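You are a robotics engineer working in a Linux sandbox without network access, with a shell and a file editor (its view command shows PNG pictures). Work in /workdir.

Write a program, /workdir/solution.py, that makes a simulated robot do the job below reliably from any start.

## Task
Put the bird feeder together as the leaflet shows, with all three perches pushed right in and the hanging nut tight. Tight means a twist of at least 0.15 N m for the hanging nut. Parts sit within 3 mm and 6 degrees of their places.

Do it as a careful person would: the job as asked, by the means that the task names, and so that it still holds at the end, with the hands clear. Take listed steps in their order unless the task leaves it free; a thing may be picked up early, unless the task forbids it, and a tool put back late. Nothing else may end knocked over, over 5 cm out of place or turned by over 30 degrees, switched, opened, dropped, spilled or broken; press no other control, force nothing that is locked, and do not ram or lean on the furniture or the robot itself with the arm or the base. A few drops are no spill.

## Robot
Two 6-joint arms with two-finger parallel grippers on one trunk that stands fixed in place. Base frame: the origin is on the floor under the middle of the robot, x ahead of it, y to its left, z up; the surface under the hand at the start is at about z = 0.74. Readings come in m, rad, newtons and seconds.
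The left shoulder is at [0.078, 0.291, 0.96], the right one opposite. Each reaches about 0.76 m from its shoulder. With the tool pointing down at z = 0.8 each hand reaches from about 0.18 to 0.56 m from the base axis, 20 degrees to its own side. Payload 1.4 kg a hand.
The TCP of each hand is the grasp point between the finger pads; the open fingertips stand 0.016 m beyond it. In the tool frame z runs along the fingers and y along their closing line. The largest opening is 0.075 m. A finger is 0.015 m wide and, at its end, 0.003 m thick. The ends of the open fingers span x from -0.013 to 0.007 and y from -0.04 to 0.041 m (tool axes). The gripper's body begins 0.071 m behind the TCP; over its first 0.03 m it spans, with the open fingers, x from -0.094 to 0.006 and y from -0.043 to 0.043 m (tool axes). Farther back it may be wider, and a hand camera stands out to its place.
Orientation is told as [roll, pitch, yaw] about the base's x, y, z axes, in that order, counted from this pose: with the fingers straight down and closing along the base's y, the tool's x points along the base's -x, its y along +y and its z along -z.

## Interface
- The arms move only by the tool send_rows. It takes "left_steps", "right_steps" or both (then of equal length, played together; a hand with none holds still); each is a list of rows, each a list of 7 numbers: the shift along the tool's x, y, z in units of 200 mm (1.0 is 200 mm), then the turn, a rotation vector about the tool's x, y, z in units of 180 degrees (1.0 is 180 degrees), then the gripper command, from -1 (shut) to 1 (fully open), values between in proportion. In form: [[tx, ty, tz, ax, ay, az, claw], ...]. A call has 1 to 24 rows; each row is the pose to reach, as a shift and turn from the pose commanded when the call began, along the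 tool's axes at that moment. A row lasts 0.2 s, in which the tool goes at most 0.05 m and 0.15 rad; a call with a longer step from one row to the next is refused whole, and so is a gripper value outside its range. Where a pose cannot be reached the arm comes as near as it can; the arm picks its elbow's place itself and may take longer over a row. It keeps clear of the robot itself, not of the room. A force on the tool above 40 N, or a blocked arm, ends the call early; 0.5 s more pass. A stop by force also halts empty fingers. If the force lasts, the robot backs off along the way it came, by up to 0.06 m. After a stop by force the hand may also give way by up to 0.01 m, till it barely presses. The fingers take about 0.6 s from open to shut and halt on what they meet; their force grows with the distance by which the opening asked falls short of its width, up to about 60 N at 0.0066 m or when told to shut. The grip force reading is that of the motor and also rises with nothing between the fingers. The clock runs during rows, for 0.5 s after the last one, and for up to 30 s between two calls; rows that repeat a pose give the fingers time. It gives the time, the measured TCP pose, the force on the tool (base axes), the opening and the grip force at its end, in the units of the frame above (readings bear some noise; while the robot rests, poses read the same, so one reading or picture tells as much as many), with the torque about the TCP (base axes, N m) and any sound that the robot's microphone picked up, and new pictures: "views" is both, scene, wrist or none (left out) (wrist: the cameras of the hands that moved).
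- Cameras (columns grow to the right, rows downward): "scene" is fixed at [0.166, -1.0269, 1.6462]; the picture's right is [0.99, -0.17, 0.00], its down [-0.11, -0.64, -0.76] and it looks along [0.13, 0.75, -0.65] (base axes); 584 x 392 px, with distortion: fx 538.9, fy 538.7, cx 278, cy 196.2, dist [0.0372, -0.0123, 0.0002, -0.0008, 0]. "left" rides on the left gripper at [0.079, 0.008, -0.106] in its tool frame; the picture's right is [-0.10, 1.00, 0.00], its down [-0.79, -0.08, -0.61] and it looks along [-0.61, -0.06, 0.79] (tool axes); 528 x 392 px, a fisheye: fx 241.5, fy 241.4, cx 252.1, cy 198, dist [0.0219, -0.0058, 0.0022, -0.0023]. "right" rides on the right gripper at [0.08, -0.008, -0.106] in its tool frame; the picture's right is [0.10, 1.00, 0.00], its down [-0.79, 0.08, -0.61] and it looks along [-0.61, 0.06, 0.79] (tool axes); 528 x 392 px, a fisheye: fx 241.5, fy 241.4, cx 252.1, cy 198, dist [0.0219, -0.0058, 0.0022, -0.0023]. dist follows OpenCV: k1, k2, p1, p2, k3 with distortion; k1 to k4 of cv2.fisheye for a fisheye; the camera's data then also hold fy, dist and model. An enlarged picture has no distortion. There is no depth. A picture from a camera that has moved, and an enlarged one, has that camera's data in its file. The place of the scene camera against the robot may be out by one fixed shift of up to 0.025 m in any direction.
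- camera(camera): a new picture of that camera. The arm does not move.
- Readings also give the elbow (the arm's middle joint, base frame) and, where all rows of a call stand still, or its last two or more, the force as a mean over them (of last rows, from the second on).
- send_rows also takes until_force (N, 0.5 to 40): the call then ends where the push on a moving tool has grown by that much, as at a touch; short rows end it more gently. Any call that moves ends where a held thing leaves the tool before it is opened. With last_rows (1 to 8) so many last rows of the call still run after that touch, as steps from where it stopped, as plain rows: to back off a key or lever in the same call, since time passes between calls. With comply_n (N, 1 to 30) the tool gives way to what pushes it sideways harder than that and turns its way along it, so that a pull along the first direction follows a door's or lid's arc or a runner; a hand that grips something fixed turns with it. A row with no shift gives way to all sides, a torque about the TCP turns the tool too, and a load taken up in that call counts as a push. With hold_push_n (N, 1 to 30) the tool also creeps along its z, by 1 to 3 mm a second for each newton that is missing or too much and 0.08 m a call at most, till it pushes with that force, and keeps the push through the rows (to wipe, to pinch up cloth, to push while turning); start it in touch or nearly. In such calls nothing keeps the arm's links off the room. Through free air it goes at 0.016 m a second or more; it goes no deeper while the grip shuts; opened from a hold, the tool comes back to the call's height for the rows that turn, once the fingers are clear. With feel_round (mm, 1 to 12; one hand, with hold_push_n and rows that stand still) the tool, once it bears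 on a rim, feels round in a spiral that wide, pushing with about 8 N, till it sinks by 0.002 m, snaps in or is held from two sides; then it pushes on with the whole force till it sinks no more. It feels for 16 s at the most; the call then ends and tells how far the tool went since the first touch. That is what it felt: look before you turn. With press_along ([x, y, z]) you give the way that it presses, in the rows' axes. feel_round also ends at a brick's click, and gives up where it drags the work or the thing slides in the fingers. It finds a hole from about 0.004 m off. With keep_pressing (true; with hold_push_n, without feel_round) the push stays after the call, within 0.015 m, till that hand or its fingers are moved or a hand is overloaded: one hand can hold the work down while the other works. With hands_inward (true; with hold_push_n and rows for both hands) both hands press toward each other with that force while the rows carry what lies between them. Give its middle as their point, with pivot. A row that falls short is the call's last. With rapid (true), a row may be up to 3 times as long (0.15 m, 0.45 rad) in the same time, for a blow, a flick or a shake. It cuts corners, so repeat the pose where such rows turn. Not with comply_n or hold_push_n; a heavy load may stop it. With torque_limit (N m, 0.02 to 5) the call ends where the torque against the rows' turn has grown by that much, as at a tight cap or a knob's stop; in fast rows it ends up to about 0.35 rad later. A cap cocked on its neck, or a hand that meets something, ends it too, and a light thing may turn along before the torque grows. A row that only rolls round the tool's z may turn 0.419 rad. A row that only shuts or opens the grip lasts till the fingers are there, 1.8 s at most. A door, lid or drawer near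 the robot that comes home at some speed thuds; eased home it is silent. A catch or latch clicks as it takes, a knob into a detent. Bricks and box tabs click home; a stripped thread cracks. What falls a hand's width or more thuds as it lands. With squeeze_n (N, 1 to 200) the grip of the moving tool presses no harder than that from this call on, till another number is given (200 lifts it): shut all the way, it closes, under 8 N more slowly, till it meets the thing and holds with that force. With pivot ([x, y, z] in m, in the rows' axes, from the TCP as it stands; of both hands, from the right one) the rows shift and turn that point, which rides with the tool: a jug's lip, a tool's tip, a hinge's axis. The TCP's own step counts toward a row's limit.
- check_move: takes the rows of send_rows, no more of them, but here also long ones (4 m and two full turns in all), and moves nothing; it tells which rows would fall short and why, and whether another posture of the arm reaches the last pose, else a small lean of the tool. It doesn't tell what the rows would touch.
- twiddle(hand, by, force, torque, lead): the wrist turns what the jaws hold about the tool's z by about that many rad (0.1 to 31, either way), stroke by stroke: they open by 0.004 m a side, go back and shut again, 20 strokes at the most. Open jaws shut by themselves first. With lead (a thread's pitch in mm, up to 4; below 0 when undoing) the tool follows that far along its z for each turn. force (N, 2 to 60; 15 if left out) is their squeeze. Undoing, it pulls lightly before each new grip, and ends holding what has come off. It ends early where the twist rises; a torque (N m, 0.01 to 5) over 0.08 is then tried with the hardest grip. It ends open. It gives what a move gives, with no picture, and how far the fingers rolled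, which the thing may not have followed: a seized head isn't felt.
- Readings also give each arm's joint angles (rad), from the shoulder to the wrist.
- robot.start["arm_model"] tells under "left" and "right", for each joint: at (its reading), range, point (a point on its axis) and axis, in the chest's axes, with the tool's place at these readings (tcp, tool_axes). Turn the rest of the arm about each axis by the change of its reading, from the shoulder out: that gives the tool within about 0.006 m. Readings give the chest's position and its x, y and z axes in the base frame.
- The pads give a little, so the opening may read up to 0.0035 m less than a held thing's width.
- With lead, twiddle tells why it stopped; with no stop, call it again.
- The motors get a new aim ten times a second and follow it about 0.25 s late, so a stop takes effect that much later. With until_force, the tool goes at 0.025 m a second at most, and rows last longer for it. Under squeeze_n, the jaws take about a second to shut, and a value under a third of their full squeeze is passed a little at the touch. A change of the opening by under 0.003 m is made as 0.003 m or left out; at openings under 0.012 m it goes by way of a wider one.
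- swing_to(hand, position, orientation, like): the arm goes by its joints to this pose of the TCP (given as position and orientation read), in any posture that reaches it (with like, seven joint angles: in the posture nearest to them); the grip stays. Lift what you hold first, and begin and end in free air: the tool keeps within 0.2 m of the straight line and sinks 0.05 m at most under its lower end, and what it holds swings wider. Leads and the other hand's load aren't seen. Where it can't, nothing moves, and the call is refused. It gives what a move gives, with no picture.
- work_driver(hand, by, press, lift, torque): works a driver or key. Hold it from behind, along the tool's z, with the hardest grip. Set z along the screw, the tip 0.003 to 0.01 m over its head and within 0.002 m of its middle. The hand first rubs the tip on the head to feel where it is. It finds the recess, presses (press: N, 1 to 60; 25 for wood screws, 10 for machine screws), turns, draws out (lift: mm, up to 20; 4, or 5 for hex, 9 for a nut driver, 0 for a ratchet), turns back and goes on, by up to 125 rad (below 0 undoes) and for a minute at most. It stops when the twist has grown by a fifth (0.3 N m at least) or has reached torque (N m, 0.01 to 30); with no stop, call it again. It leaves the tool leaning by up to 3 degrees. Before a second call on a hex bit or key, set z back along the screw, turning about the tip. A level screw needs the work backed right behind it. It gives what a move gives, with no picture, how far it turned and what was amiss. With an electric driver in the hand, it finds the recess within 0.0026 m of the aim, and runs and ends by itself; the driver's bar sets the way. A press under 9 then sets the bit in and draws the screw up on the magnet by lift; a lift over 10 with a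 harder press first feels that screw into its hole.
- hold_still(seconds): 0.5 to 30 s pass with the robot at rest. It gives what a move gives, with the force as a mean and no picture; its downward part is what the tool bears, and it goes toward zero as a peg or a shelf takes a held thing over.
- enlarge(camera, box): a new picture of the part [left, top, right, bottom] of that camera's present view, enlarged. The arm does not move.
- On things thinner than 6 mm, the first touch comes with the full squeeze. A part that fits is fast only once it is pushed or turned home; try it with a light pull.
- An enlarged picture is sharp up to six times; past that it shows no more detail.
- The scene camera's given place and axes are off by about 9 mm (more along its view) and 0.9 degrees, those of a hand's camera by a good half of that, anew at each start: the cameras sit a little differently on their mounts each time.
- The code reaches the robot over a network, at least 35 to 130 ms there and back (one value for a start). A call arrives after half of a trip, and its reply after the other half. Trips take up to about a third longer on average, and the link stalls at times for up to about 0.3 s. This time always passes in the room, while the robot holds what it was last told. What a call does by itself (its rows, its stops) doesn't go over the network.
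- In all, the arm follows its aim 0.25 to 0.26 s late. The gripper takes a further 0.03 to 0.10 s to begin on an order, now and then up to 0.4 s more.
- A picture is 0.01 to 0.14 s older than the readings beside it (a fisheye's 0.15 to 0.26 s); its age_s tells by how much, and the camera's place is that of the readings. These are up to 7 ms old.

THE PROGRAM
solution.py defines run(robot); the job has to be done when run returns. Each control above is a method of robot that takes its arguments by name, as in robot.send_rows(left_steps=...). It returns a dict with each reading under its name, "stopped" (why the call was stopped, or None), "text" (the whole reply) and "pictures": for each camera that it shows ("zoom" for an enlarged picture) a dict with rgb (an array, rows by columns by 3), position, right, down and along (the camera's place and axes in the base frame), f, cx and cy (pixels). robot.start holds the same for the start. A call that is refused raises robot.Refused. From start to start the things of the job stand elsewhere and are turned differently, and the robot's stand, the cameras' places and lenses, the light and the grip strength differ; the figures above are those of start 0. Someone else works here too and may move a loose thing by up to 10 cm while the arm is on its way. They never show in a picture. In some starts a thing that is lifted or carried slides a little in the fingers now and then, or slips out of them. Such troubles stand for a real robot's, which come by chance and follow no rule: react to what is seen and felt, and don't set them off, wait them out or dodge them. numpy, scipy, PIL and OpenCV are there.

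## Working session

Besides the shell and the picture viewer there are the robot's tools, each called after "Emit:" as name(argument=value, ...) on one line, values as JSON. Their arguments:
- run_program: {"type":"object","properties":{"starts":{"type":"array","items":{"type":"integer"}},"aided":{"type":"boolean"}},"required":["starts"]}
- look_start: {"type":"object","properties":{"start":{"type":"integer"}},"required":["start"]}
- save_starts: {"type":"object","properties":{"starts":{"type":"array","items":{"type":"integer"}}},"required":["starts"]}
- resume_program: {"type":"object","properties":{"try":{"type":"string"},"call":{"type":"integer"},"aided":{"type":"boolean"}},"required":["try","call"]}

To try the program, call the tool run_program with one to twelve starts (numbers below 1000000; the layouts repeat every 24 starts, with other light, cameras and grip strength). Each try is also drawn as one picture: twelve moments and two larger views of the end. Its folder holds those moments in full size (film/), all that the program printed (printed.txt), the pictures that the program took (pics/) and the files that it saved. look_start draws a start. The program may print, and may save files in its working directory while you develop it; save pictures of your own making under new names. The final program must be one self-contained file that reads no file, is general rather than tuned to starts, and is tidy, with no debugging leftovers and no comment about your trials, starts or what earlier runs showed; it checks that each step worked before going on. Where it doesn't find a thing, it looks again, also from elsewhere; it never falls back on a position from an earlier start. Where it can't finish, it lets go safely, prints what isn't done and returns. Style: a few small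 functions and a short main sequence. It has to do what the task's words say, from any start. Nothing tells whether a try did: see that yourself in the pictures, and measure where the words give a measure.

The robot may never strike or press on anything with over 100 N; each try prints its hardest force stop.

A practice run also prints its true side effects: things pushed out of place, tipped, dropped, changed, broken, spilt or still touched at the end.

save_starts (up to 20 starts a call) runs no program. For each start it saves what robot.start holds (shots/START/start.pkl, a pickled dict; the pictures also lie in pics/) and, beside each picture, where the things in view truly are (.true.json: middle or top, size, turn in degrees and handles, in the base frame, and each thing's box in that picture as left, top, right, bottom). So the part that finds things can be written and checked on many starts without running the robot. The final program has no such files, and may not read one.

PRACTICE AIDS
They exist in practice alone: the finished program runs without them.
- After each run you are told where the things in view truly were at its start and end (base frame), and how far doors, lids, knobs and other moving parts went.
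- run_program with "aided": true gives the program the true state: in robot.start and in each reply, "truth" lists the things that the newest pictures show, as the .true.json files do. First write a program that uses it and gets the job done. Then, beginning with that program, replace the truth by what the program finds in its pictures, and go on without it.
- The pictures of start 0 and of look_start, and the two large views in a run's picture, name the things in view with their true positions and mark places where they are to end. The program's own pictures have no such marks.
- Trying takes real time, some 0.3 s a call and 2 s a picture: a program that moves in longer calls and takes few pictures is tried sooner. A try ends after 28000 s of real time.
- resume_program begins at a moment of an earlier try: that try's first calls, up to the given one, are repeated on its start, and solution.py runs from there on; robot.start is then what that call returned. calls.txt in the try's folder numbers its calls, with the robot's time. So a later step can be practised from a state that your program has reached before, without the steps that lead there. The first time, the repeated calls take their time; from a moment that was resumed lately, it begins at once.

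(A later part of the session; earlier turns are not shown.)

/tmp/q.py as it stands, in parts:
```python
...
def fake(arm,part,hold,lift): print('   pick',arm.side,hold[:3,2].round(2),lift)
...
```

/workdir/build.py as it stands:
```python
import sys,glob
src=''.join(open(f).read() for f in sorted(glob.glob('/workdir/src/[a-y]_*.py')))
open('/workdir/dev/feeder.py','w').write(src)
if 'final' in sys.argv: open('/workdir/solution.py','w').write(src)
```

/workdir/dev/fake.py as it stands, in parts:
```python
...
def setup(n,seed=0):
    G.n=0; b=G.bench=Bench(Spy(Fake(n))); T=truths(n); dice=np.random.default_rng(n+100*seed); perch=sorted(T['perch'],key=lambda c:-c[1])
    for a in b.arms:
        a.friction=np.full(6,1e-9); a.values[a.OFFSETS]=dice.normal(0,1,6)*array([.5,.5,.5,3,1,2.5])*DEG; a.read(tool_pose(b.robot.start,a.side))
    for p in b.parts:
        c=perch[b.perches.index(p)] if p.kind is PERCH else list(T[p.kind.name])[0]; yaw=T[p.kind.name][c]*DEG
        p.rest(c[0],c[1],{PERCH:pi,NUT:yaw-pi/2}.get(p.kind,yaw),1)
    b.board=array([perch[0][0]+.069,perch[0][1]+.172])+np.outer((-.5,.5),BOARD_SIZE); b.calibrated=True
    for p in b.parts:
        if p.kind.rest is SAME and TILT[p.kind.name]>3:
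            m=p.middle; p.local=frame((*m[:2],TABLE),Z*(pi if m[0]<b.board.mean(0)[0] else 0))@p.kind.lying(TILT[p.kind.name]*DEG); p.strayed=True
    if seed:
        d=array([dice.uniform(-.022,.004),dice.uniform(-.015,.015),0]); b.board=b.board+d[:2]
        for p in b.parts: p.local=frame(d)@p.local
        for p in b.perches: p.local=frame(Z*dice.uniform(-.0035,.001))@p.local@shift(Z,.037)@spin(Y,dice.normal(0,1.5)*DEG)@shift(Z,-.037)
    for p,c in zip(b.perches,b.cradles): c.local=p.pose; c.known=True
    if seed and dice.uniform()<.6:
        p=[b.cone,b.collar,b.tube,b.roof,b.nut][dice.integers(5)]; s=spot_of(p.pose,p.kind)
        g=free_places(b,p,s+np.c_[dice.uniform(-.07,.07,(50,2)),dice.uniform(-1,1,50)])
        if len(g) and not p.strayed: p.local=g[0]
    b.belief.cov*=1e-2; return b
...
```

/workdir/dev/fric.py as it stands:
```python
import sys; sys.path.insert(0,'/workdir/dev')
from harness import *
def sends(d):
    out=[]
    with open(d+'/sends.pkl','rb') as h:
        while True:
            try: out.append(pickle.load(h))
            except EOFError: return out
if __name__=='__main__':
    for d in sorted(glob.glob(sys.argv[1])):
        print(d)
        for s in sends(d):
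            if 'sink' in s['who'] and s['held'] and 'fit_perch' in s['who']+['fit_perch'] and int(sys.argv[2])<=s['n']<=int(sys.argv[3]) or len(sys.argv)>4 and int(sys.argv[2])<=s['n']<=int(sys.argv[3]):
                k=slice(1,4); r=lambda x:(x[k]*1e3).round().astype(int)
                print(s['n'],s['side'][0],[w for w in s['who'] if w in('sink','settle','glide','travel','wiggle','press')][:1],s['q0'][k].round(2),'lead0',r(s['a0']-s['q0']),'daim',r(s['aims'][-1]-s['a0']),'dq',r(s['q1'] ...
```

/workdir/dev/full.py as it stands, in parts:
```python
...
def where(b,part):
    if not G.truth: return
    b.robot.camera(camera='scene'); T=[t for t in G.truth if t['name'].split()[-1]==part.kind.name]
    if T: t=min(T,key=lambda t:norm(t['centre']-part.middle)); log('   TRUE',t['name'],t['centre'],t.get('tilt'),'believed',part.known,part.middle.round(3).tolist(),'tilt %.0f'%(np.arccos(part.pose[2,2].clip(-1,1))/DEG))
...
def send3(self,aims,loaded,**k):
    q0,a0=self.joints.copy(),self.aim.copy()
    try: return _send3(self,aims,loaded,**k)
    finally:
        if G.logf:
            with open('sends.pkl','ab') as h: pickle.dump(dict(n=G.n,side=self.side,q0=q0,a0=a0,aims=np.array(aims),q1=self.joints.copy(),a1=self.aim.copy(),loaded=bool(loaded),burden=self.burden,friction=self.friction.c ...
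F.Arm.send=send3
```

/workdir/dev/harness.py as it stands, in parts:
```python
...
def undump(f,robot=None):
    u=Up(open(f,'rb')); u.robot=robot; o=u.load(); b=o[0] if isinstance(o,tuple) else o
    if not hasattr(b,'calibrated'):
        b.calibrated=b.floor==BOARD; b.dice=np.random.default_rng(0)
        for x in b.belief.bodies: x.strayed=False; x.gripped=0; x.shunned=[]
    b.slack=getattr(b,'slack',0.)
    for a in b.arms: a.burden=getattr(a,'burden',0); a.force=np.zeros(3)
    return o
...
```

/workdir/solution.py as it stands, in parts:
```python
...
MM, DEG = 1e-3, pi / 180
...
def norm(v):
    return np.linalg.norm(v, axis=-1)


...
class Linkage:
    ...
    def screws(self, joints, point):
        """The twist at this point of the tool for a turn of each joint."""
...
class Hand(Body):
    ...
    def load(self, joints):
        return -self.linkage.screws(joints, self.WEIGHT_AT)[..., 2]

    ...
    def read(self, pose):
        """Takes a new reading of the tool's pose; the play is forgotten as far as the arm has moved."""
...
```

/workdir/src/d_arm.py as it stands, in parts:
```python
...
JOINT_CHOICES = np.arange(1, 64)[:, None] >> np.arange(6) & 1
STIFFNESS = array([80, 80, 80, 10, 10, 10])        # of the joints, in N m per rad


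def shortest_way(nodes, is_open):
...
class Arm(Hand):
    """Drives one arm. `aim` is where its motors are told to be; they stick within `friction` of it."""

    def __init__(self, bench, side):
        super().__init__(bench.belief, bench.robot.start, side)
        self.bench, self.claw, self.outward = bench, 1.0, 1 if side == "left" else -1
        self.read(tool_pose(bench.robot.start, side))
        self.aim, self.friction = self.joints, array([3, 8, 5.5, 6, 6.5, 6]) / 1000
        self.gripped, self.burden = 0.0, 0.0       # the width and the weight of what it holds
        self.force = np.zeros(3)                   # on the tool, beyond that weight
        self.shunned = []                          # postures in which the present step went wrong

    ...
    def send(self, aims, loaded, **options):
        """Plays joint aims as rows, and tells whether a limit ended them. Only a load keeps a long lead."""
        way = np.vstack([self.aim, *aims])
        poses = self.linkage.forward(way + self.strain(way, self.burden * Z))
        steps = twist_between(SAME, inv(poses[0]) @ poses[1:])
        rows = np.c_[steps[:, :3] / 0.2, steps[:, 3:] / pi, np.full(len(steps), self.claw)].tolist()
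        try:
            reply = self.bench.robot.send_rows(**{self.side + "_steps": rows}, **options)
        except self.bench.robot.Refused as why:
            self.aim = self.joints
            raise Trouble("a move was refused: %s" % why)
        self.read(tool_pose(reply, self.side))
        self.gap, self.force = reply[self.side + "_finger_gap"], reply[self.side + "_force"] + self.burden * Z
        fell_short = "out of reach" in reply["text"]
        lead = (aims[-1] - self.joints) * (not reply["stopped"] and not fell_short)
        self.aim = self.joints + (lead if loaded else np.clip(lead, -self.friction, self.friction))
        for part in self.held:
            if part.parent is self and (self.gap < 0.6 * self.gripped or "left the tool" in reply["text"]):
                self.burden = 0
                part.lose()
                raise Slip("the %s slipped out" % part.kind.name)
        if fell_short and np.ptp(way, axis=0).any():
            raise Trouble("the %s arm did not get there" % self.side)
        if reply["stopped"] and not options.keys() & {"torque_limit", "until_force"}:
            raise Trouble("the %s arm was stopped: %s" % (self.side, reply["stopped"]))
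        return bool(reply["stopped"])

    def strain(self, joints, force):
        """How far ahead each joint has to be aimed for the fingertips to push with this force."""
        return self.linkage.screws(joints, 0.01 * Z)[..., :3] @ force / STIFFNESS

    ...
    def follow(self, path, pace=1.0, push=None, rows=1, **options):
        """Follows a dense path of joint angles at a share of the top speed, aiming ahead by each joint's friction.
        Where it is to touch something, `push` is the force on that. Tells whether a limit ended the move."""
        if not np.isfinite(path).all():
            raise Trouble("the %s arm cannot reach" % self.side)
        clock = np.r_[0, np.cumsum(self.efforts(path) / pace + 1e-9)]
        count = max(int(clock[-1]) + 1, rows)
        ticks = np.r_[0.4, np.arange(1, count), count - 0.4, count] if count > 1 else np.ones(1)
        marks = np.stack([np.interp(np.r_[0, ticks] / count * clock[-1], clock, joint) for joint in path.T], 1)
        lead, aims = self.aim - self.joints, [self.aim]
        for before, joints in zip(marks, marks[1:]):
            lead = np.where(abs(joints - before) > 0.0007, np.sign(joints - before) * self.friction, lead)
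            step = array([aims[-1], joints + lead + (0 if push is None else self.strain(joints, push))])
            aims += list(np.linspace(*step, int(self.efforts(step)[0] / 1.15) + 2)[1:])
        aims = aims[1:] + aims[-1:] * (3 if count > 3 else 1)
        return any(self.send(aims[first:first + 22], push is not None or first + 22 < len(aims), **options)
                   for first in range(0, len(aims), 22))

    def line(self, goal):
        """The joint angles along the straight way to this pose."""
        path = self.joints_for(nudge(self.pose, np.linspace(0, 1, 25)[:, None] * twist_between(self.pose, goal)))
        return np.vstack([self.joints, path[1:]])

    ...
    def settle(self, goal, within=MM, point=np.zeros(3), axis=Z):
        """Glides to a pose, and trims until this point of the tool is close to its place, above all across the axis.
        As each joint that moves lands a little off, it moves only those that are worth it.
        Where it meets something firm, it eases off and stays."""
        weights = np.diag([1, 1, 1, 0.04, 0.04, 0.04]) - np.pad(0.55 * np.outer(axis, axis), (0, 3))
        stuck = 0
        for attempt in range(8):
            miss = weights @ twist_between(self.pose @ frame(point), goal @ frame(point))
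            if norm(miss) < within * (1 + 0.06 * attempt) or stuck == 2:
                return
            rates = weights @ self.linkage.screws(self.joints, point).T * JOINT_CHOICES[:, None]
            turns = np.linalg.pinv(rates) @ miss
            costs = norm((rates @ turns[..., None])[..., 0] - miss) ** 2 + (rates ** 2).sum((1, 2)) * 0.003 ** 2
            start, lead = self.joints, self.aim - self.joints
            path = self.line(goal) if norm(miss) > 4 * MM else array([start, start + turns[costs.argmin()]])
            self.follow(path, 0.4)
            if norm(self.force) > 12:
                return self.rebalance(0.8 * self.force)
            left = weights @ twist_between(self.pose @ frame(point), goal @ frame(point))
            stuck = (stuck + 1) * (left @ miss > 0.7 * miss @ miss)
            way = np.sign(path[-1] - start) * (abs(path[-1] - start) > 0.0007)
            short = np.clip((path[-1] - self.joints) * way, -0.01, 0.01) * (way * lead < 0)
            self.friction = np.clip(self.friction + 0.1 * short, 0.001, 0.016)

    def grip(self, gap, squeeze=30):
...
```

```bash
cd /workdir; mkdir -p keep/src_v2a; cp src/*.py keep/src_v2a/; python3 - <<'E'
import sys; sys.path.insert(0,'dev'); from ed import *
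sub('d_arm.py','''STIFFNESS = array([80, 80, 80, 10, 10, 10])        # of the joints, in N m per rad
''','''STIFFNESS = array([80, 80, 80, 10, 10, 10])        # of the joints, in N m per rad
FRICTION = array([(4, 2.5, 6.6, 6, 6.8, 7.4), (0, 33, 6, 0, 0, 0)]) / 1000   # in rad, and per metre of the hand's lever
''','''"""Drives one arm. `aim` is where its motors are told to be; they stick within `friction` of it."""''',
'''"""Drives one arm. `aim` is where its motors are told to be; it leads the joints by their friction and load."""''',
'''        self.aim, self.friction = self.joints, array([3, 8, 5.5, 6, 6.5, 6]) / 1000
''','''        self.aim = self.joints
''',
'''        """Plays joint aims as rows, and tells whether a limit ended them. Only a load keeps a long lead."""
        way = np.vstack([self.aim, *aims])
''','''        """Plays joint aims as rows, and tells whether a limit ended them. Only a load keeps a long lead."""
        start, way = self.joints, np.vstack([self.aim, *aims])
''',
'''        lead = (aims[-1] - self.joints) * (not reply["stopped"] and not fell_short)
        self.aim = self.joints + (lead if loaded else np.clip(lead, -self.friction, self.friction))
''','''        lead = aims[-1] - self.joints if loaded else self.free_lead(aims[-1] - self.joints, self.joints - start)
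        self.aim = self.joints + lead * (not reply["stopped"] and not fell_short)
''',
'''    def strain(self, joints, force):''','''    def friction(self, joints):
        return FRICTION[0] + FRICTION[1] * abs(self.load(joints))

    def free_lead(self, reckoned, moved):
        """Blends the reckoned lead with what friction makes likely after a move, so that errors don't add up."""
        friction = self.friction(self.joints)
        likely = np.where(abs(moved) > 0.01, np.sign(moved) * friction, np.clip(reckoned, -friction, friction))
        return likely + np.clip(reckoned - likely, -1.5 * friction, 1.5 * friction) / 2

    def strain(self, joints, force):''',
'''        for before, joints in zip(marks, marks[1:]):
            lead = np.where(abs(joints - before) > 0.0007, np.sign(joints - before) * self.friction, lead)
''','''        for before, joints, friction in zip(marks, marks[1:], self.friction(marks[1:])):
            lead = np.where(abs(joints - before) > 0.0007, np.sign(joints - before) * friction, lead)
''',
'''            start, lead = self.joints, self.aim - self.joints
            path = self.line(goal) if norm(miss) > 4 * MM else array([start, start + turns[costs.argmin()]])
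            self.follow(path, 0.4)
''','''            trim = array([self.joints, self.joints + turns[costs.argmin()]])
            self.follow(self.line(goal) if norm(miss) > 4 * MM else trim, 0.4)
''',
'''            way = np.sign(path[-1] - start) * (abs(path[-1] - start) > 0.0007)
            short = np.clip((path[-1] - self.joints) * way, -0.01, 0.01) * (way * lead < 0)
            self.friction = np.clip(self.friction + 0.1 * short, 0.001, 0.016)
''','')
s=open('dev/fake.py').read().replace("a.friction=np.full(6,1e-9);","F.FRICTION[:]=1e-9;"); open('dev/fake.py','w').write(s)
s=open('dev/full.py').read().replace("friction=self.friction.copy()","friction=self.friction(self.joints)"); open('dev/full.py','w').write(s)
E
python3 build.py; python3 dev/lint.py | tail -4; timeout 300 python3 dev/fake.py 2 | cut -c1-300; cp dev/wrapper.py solution.py
```

```text
once ['run']
big measure 32
undefined set() 2176 lines
2 con:L0.38 col:L0.31 per:R0.45 per:L0.26 [dish>0.35,0.06] per:R0.46 tub:L1.00 roo:R0.71 nut:R0.23 turn:0.19 | 310 calls 24s
```

Emit:
run_program(starts=[154,167,144,147,149,151,152,155,156,157,160,161], aided=true)

```text
start 154: the program ran to its end; ended at 1291 s after 718 calls; force stops 0; side effects: none; picture: runs/095_start154/film.png
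truly, at the start (base frame, m): feeder dish middle [0.296, -0.017, 0.84], turned -62.0 degrees; seed cone middle [0.309, 0.268, 0.762], turned -158.0 degrees; port collar middle [0.485, 0.246, 0.778], turned -96.0 degrees; perch middle [0.325, -0.212, 0.763], turned -90.0 degrees; perch middle [0.325, -0.272, 0.763], turned -90.0 degrees; perch middle [0.325, -0.332, 0.763], turned -90.0 degrees; seed tube middle [0.472, 0.077, 0.791], turned 94.0 degrees; feeder roof middle [0.468, -0.202, 0.765], turned -17.0 degrees; hanging nut middle [0.437, -0.437, 0.758], turned 173.0 degrees; bird feeder parts board middle [0.395, -0.042, 0.751], turned -90.0 degrees; bird feeder leaflet middle [0.704, 0.001, 0.873], turned -86.0 degrees
truly, at the end (base frame, m): feeder dish middle [0.31, -0.072, 0.84], turned -2.0 degrees; seed cone middle [0.31, -0.072, 0.776], turned -12.0 degrees; port collar middle [0.303, -0.067, 0.792], turned -122.0 degrees; perch middle [0.253, -0.036, 0.785], turned -120.0 degrees; perch middle [0.369, -0.04, 0.785], turned 119.0 degrees; perch middle [0.308, -0.139, 0.785], turned 0.0 degrees; seed tube middle [0.31, -0.071, 0.855], turned 122.0 degrees; feeder roof middle [0.31, -0.072, 0.905], turned 52.0 degrees; hanging nut middle [0.31, -0.072, 0.943], turned 8.0 degrees; bird feeder parts board middle [0.395, -0.042, 0.751], turned -90.0 degrees
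435 trouble: there is no room or reach for the roof

start 167: the program ran to its end; ended at 1240 s after 761 calls; force stops 0; side effects: none; picture: runs/095_start167/film.png
truly, at the start (base frame, m): feeder dish middle [0.499, -0.073, 0.84], turned 88.0 degrees; seed cone middle [0.388, 0.226, 0.762], turned 97.0 degrees; port collar middle [0.53, 0.145, 0.778], turned -156.0 degrees; perch middle [0.421, -0.215, 0.763], turned -90.0 degrees; perch middle [0.421, -0.275, 0.763], turned -90.0 degrees; perch middle [0.421, -0.335, 0.763], turned -90.0 degrees; seed tube middle [0.356, 0.112, 0.791], turned 63.0 degrees; feeder roof middle [0.59, -0.286, 0.765], turned 31.0 degrees; hanging nut middle [0.593, -0.423, 0.758], turned -65.0 degrees; bird feeder parts board middle [0.49, -0.045, 0.751], turned -90.0 degrees
truly, at the end (base frame, m): feeder dish middle [0.376, 0.092, 0.84], turned 123.0 degrees; port collar middle [0.383, 0.097, 0.792], turned 123.0 degrees; perch middle [0.432, 0.128, 0.785], turned 121.0 degrees; perch middle [0.378, 0.026, 0.785], turned 4.0 degrees; perch middle [0.315, 0.123, 0.785], turned -115.0 degrees; seed tube middle [0.375, 0.093, 0.855], turned -24.0 degrees; feeder roof middle [0.375, 0.092, 0.905], turned 36.0 degrees; hanging nut middle [0.376, 0.092, 0.943], turned 22.0 degrees; bird feeder parts board middle [0.49, -0.045, 0.751], turned -90.0 degrees
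125 trouble: the cone is not as it was

start 144: the program ran to its end; ended at 1311 s after 790 calls; force stops 0; side effects: none; picture: runs/095_start144/film.png
truly, at the start (base frame, m): feeder dish middle [0.334, 0.093, 0.84], turned 38.0 degrees; seed cone middle [0.229, -0.104, 0.762], turned -49.0 degrees; port collar middle [0.272, 0.285, 0.778], turned 141.0 degrees; perch middle [0.317, -0.204, 0.763], turned -89.0 degrees; perch middle [0.318, -0.264, 0.763], turned -89.0 degrees; perch middle [0.32, -0.324, 0.763], turned -89.0 degrees; seed tube middle [0.397, 0.308, 0.791], turned 46.0 degrees; feeder roof middle [0.456, -0.24, 0.765], turned -60.0 degrees; hanging nut middle [0.481, -0.41, 0.758], turned 156.0 degrees; bird feeder parts board middle [0.381, -0.032, 0.751], turned -89.0 degrees
truly, at the end (base frame, m): feeder dish middle [0.379, -0.077, 0.84], turned 86.0 degrees; seed cone middle [0.379, -0.077, 0.776], turned -134.0 degrees; port collar middle [0.389, -0.077, 0.792], turned 86.0 degrees; perch middle [0.447, -0.081, 0.785], turned 86.0 degrees; perch middle [0.35, -0.016, 0.785], turned -149.0 degrees; perch middle [0.343, -0.133, 0.785], turned -34.0 degrees; seed tube middle [0.38, -0.076, 0.855], turned -85.0 degrees; feeder roof middle [0.38, -0.076, 0.905], turned -73.0 degrees; hanging nut middle [0.379, -0.077, 0.943], turned 48.0 degrees; bird feeder parts board middle [0.381, -0.032, 0.751], turned -89.0 degrees
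90 trouble: the cone is not as it was
170 trouble: the collar slipped out
400 trouble: the tube slipped out

start 147: the program ran to its end; ended at 1273 s after 749 calls; force stops 0; side effects: none; picture: runs/095_start147/film.png
truly, at the start (base frame, m): feeder dish middle [0.39, -0.004, 0.84], turned 7.0 degrees; seed cone middle [0.362, 0.273, 0.762], turned -144.0 degrees; port collar middle [0.452, 0.471, 0.778], turned -168.0 degrees; perch middle [0.41, -0.11, 0.763], turned -91.0 degrees; perch middle [0.409, -0.17, 0.763], turned -91.0 degrees; perch middle [0.408, -0.23, 0.763], turned -91.0 degrees; seed tube middle [0.508, 0.332, 0.791], turned -131.0 degrees; feeder roof middle [0.574, -0.097, 0.765], turned 131.0 degrees; hanging nut middle [0.582, -0.3, 0.758], turned 124.0 degrees; bird feeder parts board middle [0.481, 0.059, 0.751], turned -91.0 degrees
truly, at the end (base frame, m): feeder dish middle [0.369, 0.135, 0.84], turned -129.0 degrees; port collar middle [0.377, 0.138, 0.792], turned 111.0 degrees; perch middle [0.316, 0.177, 0.785], turned -127.0 degrees; perch middle [0.431, 0.16, 0.785], turned 113.0 degrees; perch middle [0.359, 0.069, 0.785], turned -10.0 degrees; seed tube middle [0.369, 0.135, 0.855], turned -113.0 degrees; feeder roof middle [0.368, 0.135, 0.905], turned 130.0 degrees; hanging nut middle [0.369, 0.135, 0.943], turned -12.0 degrees; bird feeder parts board middle [0.481, 0.059, 0.751], turned -91.0 degrees; coffee bean beaker middle [0.49, -0.7, 0.92], turned 90.0 degrees; sponge middle [0.635, -0.605, 0.896]

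start 149: the program ran to its end; ended at 1389 s after 834 calls; force stops 0; side effects: none; picture: runs/095_start149/film.png
truly, at the start (base frame, m): feeder dish middle [0.429, 0.022, 0.84], turned -77.0 degrees; seed cone middle [0.539, 0.238, 0.762], turned 87.0 degrees; port collar middle [0.326, 0.385, 0.778], turned -99.0 degrees; perch middle [0.318, -0.155, 0.763], turned -90.0 degrees; perch middle [0.318, -0.215, 0.763], turned -90.0 degrees; perch middle [0.317, -0.275, 0.763], turned -90.0 degrees; seed tube middle [0.266, 0.276, 0.791], turned 69.0 degrees; feeder roof middle [0.439, -0.198, 0.765], turned 99.0 degrees; hanging nut middle [0.402, -0.324, 0.758], turned -17.0 degrees; bird feeder parts board middle [0.388, 0.014, 0.751], turned -90.0 degrees
truly, at the end (base frame, m): feeder dish middle [0.309, 0.131, 0.84], turned 154.0 degrees; port collar middle [0.313, 0.124, 0.792], turned 34.0 degrees; perch middle [0.338, 0.191, 0.785], turned 158.0 degrees; perch middle [0.241, 0.127, 0.785], turned -88.0 degrees; perch middle [0.345, 0.075, 0.785], turned 32.0 degrees; seed tube middle [0.308, 0.131, 0.855], turned 132.0 degrees; feeder roof middle [0.309, 0.131, 0.905], turned 102.0 degrees; hanging nut middle [0.309, 0.131, 0.943], turned 157.0 degrees; sponge middle [0.535, -0.655, 0.896]; bird feeder parts board middle [0.388, 0.014, 0.751], turned -90.0 degrees; coffee bean beaker middle [0.39, -0.75, 0.92], turned 90.0 degrees
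100 trouble: the cone slipped out
750 trouble: the left arm was stopped: stopped in row 1 (left hand): the held thing left the tool; the commanded pose is now the measured one
814 trouble: cannot see the feeder

start 151: the program ran to its end; ended at 1236 s after 762 calls; force stops 0; side effects: none; picture: runs/095_start151/film.png
truly, at the start (base frame, m): feeder dish middle [0.468, -0.047, 0.84], turned 101.0 degrees; seed cone middle [0.43, 0.069, 0.762], turned -3.0 degrees; port collar middle [0.388, 0.165, 0.778], turned -107.0 degrees; perch middle [0.47, -0.25, 0.763], turned -90.0 degrees; perch middle [0.47, -0.31, 0.763], turned -90.0 degrees; perch middle [0.471, -0.37, 0.763], turned -90.0 degrees; seed tube middle [0.563, 0.142, 0.791], turned 158.0 degrees; feeder roof middle [0.633, -0.025, 0.765], turned -82.0 degrees; hanging nut middle [0.575, -0.397, 0.758], turned -134.0 degrees
truly, at the end (base frame, m): feeder dish middle [0.44, 0.165, 0.84], turned 113.0 degrees; seed cone middle [0.439, 0.164, 0.776], turned -21.0 degrees; port collar middle [0.448, 0.168, 0.792], turned 114.0 degrees; perch middle [0.432, 0.098, 0.785], turned -8.0 degrees; perch middle [0.501, 0.192, 0.785], turned 115.0 degrees; perch middle [0.386, 0.205, 0.785], turned -128.0 degrees; seed tube middle [0.439, 0.165, 0.855], turned 43.0 degrees; feeder roof middle [0.44, 0.165, 0.905], turned -15.0 degrees; hanging nut middle [0.44, 0.165, 0.943], turned 165.0 degrees; bird feeder parts board middle [0.538, -0.08, 0.751], turned -90.0 degrees

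start 152: the program ran to its end; ended at 1215 s after 746 calls; force stops 0; side effects: none; picture: runs/095_start152/film.png
truly, at the start (base frame, m): feeder dish middle [0.407, -0.002, 0.84], turned -90.0 degrees; seed cone middle [0.361, 0.169, 0.762], turned 133.0 degrees; port collar middle [0.289, 0.284, 0.778], turned 103.0 degrees; perch middle [0.319, -0.173, 0.763], turned -90.0 degrees; perch middle [0.32, -0.233, 0.763], turned -90.0 degrees; perch middle [0.32, -0.293, 0.763], turned -90.0 degrees; seed tube middle [0.474, 0.31, 0.791], turned 110.0 degrees; feeder roof middle [0.245, 0.015, 0.765], turned -120.0 degrees; hanging nut middle [0.525, -0.381, 0.758], turned 7.0 degrees; bird feeder parts board middle [0.387, -0.002, 0.751], turned -90.0 degrees; bird feeder leaflet middle [0.709, 0.048, 0.873], turned -95.0 degrees
truly, at the end (base frame, m): feeder dish middle [0.428, 0.147, 0.84], turned -87.0 degrees; port collar middle [0.419, 0.146, 0.792], turned -86.0 degrees; perch middle [0.36, 0.142, 0.785], turned -87.0 degrees; perch middle [0.464, 0.091, 0.785], turned 30.0 degrees; perch middle [0.458, 0.207, 0.785], turned 154.0 degrees; seed tube middle [0.428, 0.147, 0.855], turned -41.0 degrees; feeder roof middle [0.428, 0.146, 0.905], turned -98.0 degrees; hanging nut middle [0.428, 0.147, 0.943], turned 135.0 degrees; sponge middle [0.535, -0.655, 0.896]; bird feeder parts board middle [0.387, -0.002, 0.751], turned -90.0 degrees; coffee bean beaker middle [0.39, -0.75, 0.92], turned 90.0 degrees

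start 155: the program ran to its end; ended at 1175 s after 724 calls; force stops 0; side effects: none; picture: runs/095_start155/film.png
truly, at the start (base frame, m): feeder dish middle [0.409, 0.097, 0.84], turned -91.0 degrees; seed cone middle [0.21, 0.181, 0.759], turned 5.0 degrees; port collar middle [0.51, 0.279, 0.778], turned -123.0 degrees; perch middle [0.317, -0.071, 0.763], turned -91.0 degrees; perch middle [0.316, -0.131, 0.763], turned -91.0 degrees; perch middle [0.314, -0.191, 0.763], turned -91.0 degrees; seed tube middle [0.344, 0.455, 0.791], turned 146.0 degrees; feeder roof middle [0.249, 0.023, 0.765], turned -107.0 degrees; hanging nut middle [0.462, -0.238, 0.758], turned 164.0 degrees; bird feeder parts board middle [0.389, 0.098, 0.751], turned -91.0 degrees
truly, at the end (base frame, m): feeder dish middle [0.37, 0.118, 0.84], turned 92.0 degrees; port collar middle [0.379, 0.119, 0.792], turned 92.0 degrees; perch middle [0.335, 0.176, 0.785], turned -152.0 degrees; perch middle [0.437, 0.121, 0.785], turned 91.0 degrees; perch middle [0.339, 0.059, 0.785], turned -31.0 degrees; seed tube middle [0.371, 0.118, 0.855], turned 29.0 degrees; feeder roof middle [0.371, 0.118, 0.905], turned -65.0 degrees; hanging nut middle [0.37, 0.118, 0.943], turned 105.0 degrees; sponge middle [0.535, -0.555, 0.896]; coffee bean beaker middle [0.39, -0.65, 0.92], turned 90.0 degrees; bird feeder parts board middle [0.389, 0.098, 0.751], turned -91.0 degrees

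start 156: the program ran to its end; ended at 1366 s after 803 calls; force stops 0; side effects: none; picture: runs/095_start156/film.png
truly, at the start (base frame, m): feeder dish middle [0.385, 0.001, 0.84], turned 12.0 degrees; seed cone middle [0.211, -0.152, 0.76], turned -88.0 degrees; port collar middle [0.47, 0.154, 0.778], turned 164.0 degrees; perch middle [0.321, -0.215, 0.763], turned -90.0 degrees; perch middle [0.321, -0.275, 0.763], turned -90.0 degrees; perch middle [0.321, -0.335, 0.763], turned -90.0 degrees; seed tube middle [0.225, 0.007, 0.791], turned 72.0 degrees; feeder roof middle [0.493, -0.262, 0.765], turned 153.0 degrees; hanging nut middle [0.529, -0.416, 0.758], turned 57.0 degrees; bird feeder parts board middle [0.39, -0.045, 0.751], turned -90.0 degrees; bird feeder leaflet middle [0.718, -0.055, 0.873], turned -101.0 degrees
truly, at the end (base frame, m): feeder dish middle [0.474, 0.137, 0.84], turned 131.0 degrees; port collar middle [0.465, 0.139, 0.792], turned -108.0 degrees; perch middle [0.524, 0.18, 0.785], turned 127.0 degrees; perch middle [0.41, 0.158, 0.785], turned -104.0 degrees; perch middle [0.486, 0.071, 0.785], turned 7.0 degrees; seed tube middle [0.473, 0.137, 0.855], turned 146.0 degrees; feeder roof middle [0.474, 0.137, 0.905], turned -142.0 degrees; hanging nut middle [0.474, 0.137, 0.943], turned 131.0 degrees; bird feeder parts board middle [0.39, -0.045, 0.751], turned -90.0 degrees; sponge middle [0.535, -0.705, 0.896]

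start 157: the program ran to its end; ended at 1495 s after 865 calls; force stops 0; side effects: none; picture: runs/095_start157/film.png
truly, at the start (base frame, m): feeder dish middle [0.483, -0.054, 0.84], turned 81.0 degrees; seed cone middle [0.358, 0.017, 0.762], turned 94.0 degrees; port collar middle [0.509, 0.14, 0.778], turned 49.0 degrees; perch middle [0.422, -0.223, 0.763], turned -90.0 degrees; perch middle [0.422, -0.283, 0.763], turned -90.0 degrees; perch middle [0.423, -0.343, 0.763], turned -90.0 degrees; seed tube middle [0.519, 0.337, 0.791], turned 134.0 degrees; feeder roof middle [0.654, -0.381, 0.765], turned 87.0 degrees; hanging nut middle [0.509, -0.455, 0.758], turned 135.0 degrees; bird feeder parts board middle [0.489, -0.052, 0.751], turned -90.0 degrees; coffee bean beaker middle [0.49, -0.8, 0.92], turned 90.0 degrees
truly, at the end (base frame, m): feeder dish middle [0.405, 0.114, 0.84], turned 68.0 degrees; port collar middle [0.398, 0.109, 0.792], turned -52.0 degrees; perch middle [0.396, 0.181, 0.785], turned -172.0 degrees; perch middle [0.467, 0.09, 0.785], turned 70.0 degrees; perch middle [0.352, 0.073, 0.785], turned -53.0 degrees; seed tube middle [0.404, 0.115, 0.855], turned 111.0 degrees; feeder roof middle [0.405, 0.114, 0.905], turned 139.0 degrees; hanging nut middle [0.405, 0.114, 0.943], turned 154.0 degrees; bird feeder parts board middle [0.489, -0.052, 0.751], turned -90.0 degrees
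191 trouble: the collar slipped out
255 trouble: the collar slipped out

start 160: the program ran to its end; ended at 1291 s after 735 calls; force stops 0; side effects: none; picture: runs/095_start160/film.png
truly, at the start (base frame, m): feeder dish middle [0.252, 0.068, 0.84], turned -42.0 degrees; seed cone middle [0.244, 0.321, 0.762], turned 158.0 degrees; port collar middle [0.449, 0.221, 0.778], turned 99.0 degrees; perch middle [0.263, -0.094, 0.763], turned -90.0 degrees; perch middle [0.263, -0.154, 0.763], turned -90.0 degrees; perch middle [0.262, -0.214, 0.763], turned -90.0 degrees; seed tube middle [0.381, 0.42, 0.791], turned -155.0 degrees; feeder roof middle [0.447, -0.11, 0.765], turned 99.0 degrees; hanging nut middle [0.294, -0.253, 0.758], turned -88.0 degrees; bird feeder parts board middle [0.333, 0.076, 0.751], turned -90.0 degrees; bird feeder leaflet middle [0.645, 0.135, 0.873], turned -96.0 degrees
truly, at the end (base frame, m): feeder dish middle [0.339, 0.034, 0.84], turned 154.0 degrees; port collar middle [0.33, 0.033, 0.792], turned -86.0 degrees; perch middle [0.375, -0.023, 0.785], turned 30.0 degrees; perch middle [0.368, 0.094, 0.785], turned 150.0 degrees; perch middle [0.271, 0.03, 0.785], turned -91.0 degrees; seed tube middle [0.339, 0.034, 0.855], turned 34.0 degrees; feeder roof middle [0.338, 0.033, 0.905], turned 144.0 degrees; hanging nut middle [0.339, 0.034, 0.943], turned 71.0 degrees; sponge middle [0.485, -0.605, 0.896]; bird feeder parts board middle [0.333, 0.076, 0.751], turned -90.0 degrees; coffee bean beaker middle [0.34, -0.7, 0.92], turned 90.0 degrees; bird feeder leaflet middle [0.645, 0.135, 0.873], turned -96.0 degrees

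start 161: the program ran to its end; ended at 1447 s after 888 calls; force stops 0; side effects: none; picture: runs/095_start161/film.png
truly, at the start (base frame, m): feeder dish middle [0.35, -0.005, 0.84], turned -22.0 degrees; seed cone middle [0.235, 0.237, 0.762], turned -47.0 degrees; port collar middle [0.376, 0.193, 0.778], turned -1.0 degrees; perch middle [0.271, -0.165, 0.763], turned -90.0 degrees; perch middle [0.271, -0.225, 0.763], turned -90.0 degrees; perch middle [0.271, -0.285, 0.763], turned -90.0 degrees; seed tube middle [0.312, 0.357, 0.791], turned 167.0 degrees; feeder roof middle [0.443, -0.196, 0.765], turned -132.0 degrees; hanging nut middle [0.373, -0.318, 0.758], turned 144.0 degrees; bird feeder parts board middle [0.34, 0.005, 0.751], turned -90.0 degrees; bird feeder leaflet middle [0.653, 0.018, 0.873], turned -87.0 degrees
truly, at the end (base frame, m): feeder dish middle [0.276, -0.049, 0.84], turned 156.0 degrees; seed cone middle [0.276, -0.05, 0.776], turned 28.0 degrees; port collar middle [0.28, -0.041, 0.792], turned 156.0 degrees; perch middle [0.305, 0.012, 0.785], turned 160.0 degrees; perch middle [0.316, -0.103, 0.785], turned 40.0 degrees; perch middle [0.208, -0.057, 0.784], turned -79.0 degrees; seed tube middle [0.277, -0.049, 0.855], turned -14.0 degrees; feeder roof middle [0.277, -0.049, 0.905], turned -66.0 degrees; hanging nut middle [0.276, -0.049, 0.943], turned 89.0 degrees; sponge middle [0.485, -0.655, 0.896]; bird feeder parts board middle [0.34, 0.005, 0.751], turned -90.0 degrees; coffee bean beaker middle [0.34, -0.75, 0.92], turned 90.0 degrees
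```

```bash
cd /workdir; cp keep/v1.py solution.py; for d in runs/095_*; do echo "== $d"; grep -E '!!|END|Error|reply|sink failed|wiggle|probe' $d/log.txt | grep -v "has_moved False\|tenon False n\|torque" | cut -c1-150 | head -30; done; python3 - <<'E'
import sys; sys.path.insert(0,'/workdir/dev')
from fric import *
for pat in ('094','095'):
    T=[];N=0
    for d in glob.glob('runs/%s_*'%pat):
        b=undump(d+'/ck_s0.pkl')[0]
        for s in sends(d):
            if not s['burden'] and not s['loaded'] and len(s['aims'])<=6 and 'settle' in s['who']:
                e=s['aims'][-1]-s['q0']; r=s['q0']+np.sign(e)*np.maximum(abs(e)-s['friction'],0)-s['q1']; T.append(r@getattr(b,s['side']).linkage.screws(s['q1'],.01*Z)[:,:3]*1e3)
    T=array(T); print(pat,len(T),np.sqrt((T**2).mean(0)),np.percentile(norm(T),[50,90,99]))
E
```

```text
== runs/095_start144
  90  153.6 !! trouble: the cone is not as it was
 170  259.3   reply send_rows stopped in row 7 (left hand): the held thing left the tool; the commanded pose is now the measured one ['stopped in row 
 170  259.3 !! trouble: the collar slipped out
 400  596.4   reply send_rows stopped in row 8 (left hand): the held thing left the tool; the commanded pose is now the measured one ['stopped in row 
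 400  596.4 !! trouble: the tube slipped out
 790 1310.8 END 2210s {'send_rows': (477, 1504), 'enlarge': (273, 309), 'camera': (40, 39)} cpu 208
== runs/095_start147
 325  519.8   reply send_rows None ["left hand out of reach, approached as far as the arm can: row 1 (row 1: the arm can't take that pose from this po
 411  644.1    sink failed
 411  644.1    wiggle
 650 1097.7   reply send_rows None ["left hand out of reach, approached as far as the arm can: row 1 (row 1: the arm can't take that pose from this po
 662 1123.3   reply send_rows None ["left hand out of reach, approached as far as the arm can: row 1 (row 1: the arm can't take that pose from this po
 673 1147.7   reply send_rows None ["left hand out of reach, approached as far as the arm can: row 1 (row 1: the arm can't take that pose from this po
 749 1273.1 END 2172s {'send_rows': (460, 1503), 'enlarge': (248, 308), 'camera': (41, 51)} cpu 157
== runs/095_start149
 100  173.7   reply send_rows stopped in row 9 (left hand): the held thing left the tool; the commanded pose is now the measured one ['heard: thud', '
 100  173.7 !! trouble: the cone slipped out
 750 1261.6   reply send_rows stopped in row 1 (left hand): the held thing left the tool; the commanded pose is now the measured one ['stopped in row 
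 750 1261.6 !! trouble: the left arm was stopped: stopped in row 1 (left hand): the held thing left the tool; the commanded pose is now the measured o
 814 1350.7 !! trouble: cannot see the feeder
 834 1389.2 END 2275s {'send_rows': (522, 1607), 'enlarge': (271, 310), 'camera': (41, 45)} cpu 165
== runs/095_start151
 326  491.8   reply send_rows None ["right hand out of reach, approached as far as the arm can: row 1 (row 1: the arm can't take that pose from this p
 762 1235.6 END 2106s {'send_rows': (467, 1435), 'enlarge': (254, 310), 'camera': (41, 48)} cpu 169
== runs/095_start152
 316  472.4   reply send_rows None ["left hand out of reach, approached as far as the arm can: row 1 (row 1: the arm can't take that pose from this po
 434  669.0   reply send_rows None ["left hand out of reach, approached as far as the arm can: row 1 (row 1: the arm can't take that pose from this po
 533  809.4    sink failed
 533  809.4    wiggle
 746 1214.6 END 2138s {'send_rows': (465, 1494), 'enlarge': (244, 280), 'camera': (37, 38)} cpu 171
== runs/095_start154
 163  277.9    sink failed
 163  277.9    wiggle
 435  735.7 !! trouble: there is no room or reach for the roof
 718 1290.4 END 2246s {'send_rows': (443, 1563), 'enlarge': (239, 269), 'camera': (36, 35)} cpu 213
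== runs/095_start155
 140  236.6    sink failed
 140  236.6    wiggle
 522  775.8    sink failed
 522  775.8    wiggle
 724 1174.9 END 2038s {'send_rows': (448, 1454), 'enlarge': (235, 262), 'camera': (41, 42)} cpu 140
== runs/095_start156
 372  634.5   reply send_rows None ["left hand out of reach, approached as far as the arm can: row 1 (row 1: the arm can't take that pose from this po
 460  767.8    sink failed
 460  767.8    wiggle
 463  776.7    sink failed
 463  776.7    probe
 468  782.0    sink failed
 475  789.2    sink failed
 483  797.6    sink failed
 487  801.8    sink failed
 494  809.6    probe True [ 2.7 -0.1  0. ]
 803 1365.9 END 2312s {'send_rows': (504, 1619), 'enlarge': (254, 304), 'camera': (45, 57)} cpu 190
== runs/095_start157
 171  286.3   reply send_rows None ["left hand out of reach, approached as far as the arm can: row 1 (row 1: the arm can't take that pose from this po
 191  320.5   reply send_rows stopped in row 10 (left hand): the held thing left the tool; the commanded pose is now the measured one ['stopped in row
 191  320.5 !! trouble: the collar slipped out
 255  468.9   reply send_rows stopped in row 6 (left hand): the held thing left the tool; the commanded pose is now the measured one ['stopped in row 
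 255  468.9 !! trouble: the collar slipped out
 407  732.3   reply send_rows None ["left hand out of reach, approached as far as the arm can: row 1 (row 1: the arm can't take that pose from this po
 599 1001.0    sink failed
 599 1001.0    wiggle
 653 1072.5    sink failed
 653 1072.5    wiggle
 777 1347.6   reply send_rows None ["left hand out of reach, approached as far as the arm can: row 1 (row 1: the arm can't take that pose from this po
 788 1371.6   reply send_rows None ["left hand out of reach, approached as far as the arm can: row 1 (row 1: the arm can't take that pose from this po
 865 1495.0 END 2490s {'send_rows': (533, 1701), 'enlarge': (283, 303), 'camera': (49, 55)} cpu 271
== runs/095_start160
 235  367.5   reply send_rows None ["left hand out of reach, approached as far as the arm can: row 1 (row 1: the arm can't take that pose from this po
 272  419.1    sink failed
 272  419.1    wiggle
 310  489.2   reply send_rows None ["right hand out of reach, approached as far as the arm can: row 1 (row 1: the arm can't take that pose from this p
 414  657.5    sink failed
 414  657.5    wiggle
 735 1290.5 END 2284s {'send_rows': (455, 1620), 'enlarge': (244, 270), 'camera': (36, 38)} cpu 203
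== runs/095_start161
 264  453.2   reply send_rows None ["left hand out of reach, approached as far as the arm can: row 1 (row 1: the arm can't take that pose from this po
 339  578.0   reply send_rows None ["left hand out of reach, approached as far as the arm can: row 1 (row 1: the arm can't take that pose from this po
 424  706.2    sink failed
 424  706.2    wiggle
 427  715.2    sink failed
 427  715.2    probe
 434  723.9    sink failed
 444  735.3    sink failed
 449  741.9    sink failed
 454  747.9    sink failed
 459  754.4    sink failed
 464  761.0    sink failed
 464  761.0    probe False [ 0. -0.  0.]
 486  782.2    sink failed
 486  782.2    wiggle
 489  791.1    sink failed
 489  791.1    probe
 494  797.1    sink failed
 499  802.4    sink failed
 505  808.7    sink failed
 511  815.7    sink failed
 516  821.1    sink failed
 521  827.0    sink failed
 521  827.0    probe False [ 0. -0.  0.]
 537  839.6    sink failed
 537  839.6    wiggle
 540  848.7    sink failed
 540  848.7    probe
 547  857.7    sink failed
 550  861.5    sink failed
== runs/095_start167
 125  206.2 !! trouble: the cone is not as it was
 761 1239.8 END 2192s {'send_rows': (460, 1503), 'enlarge': (258, 314), 'camera': (43, 50)} cpu 169
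094 443 [1.71 1.17 2.99] [ 1.79  4.86 14.36]
095 1484 [1.16 0.89 1.66] [1.42 3.36 6.64]
```

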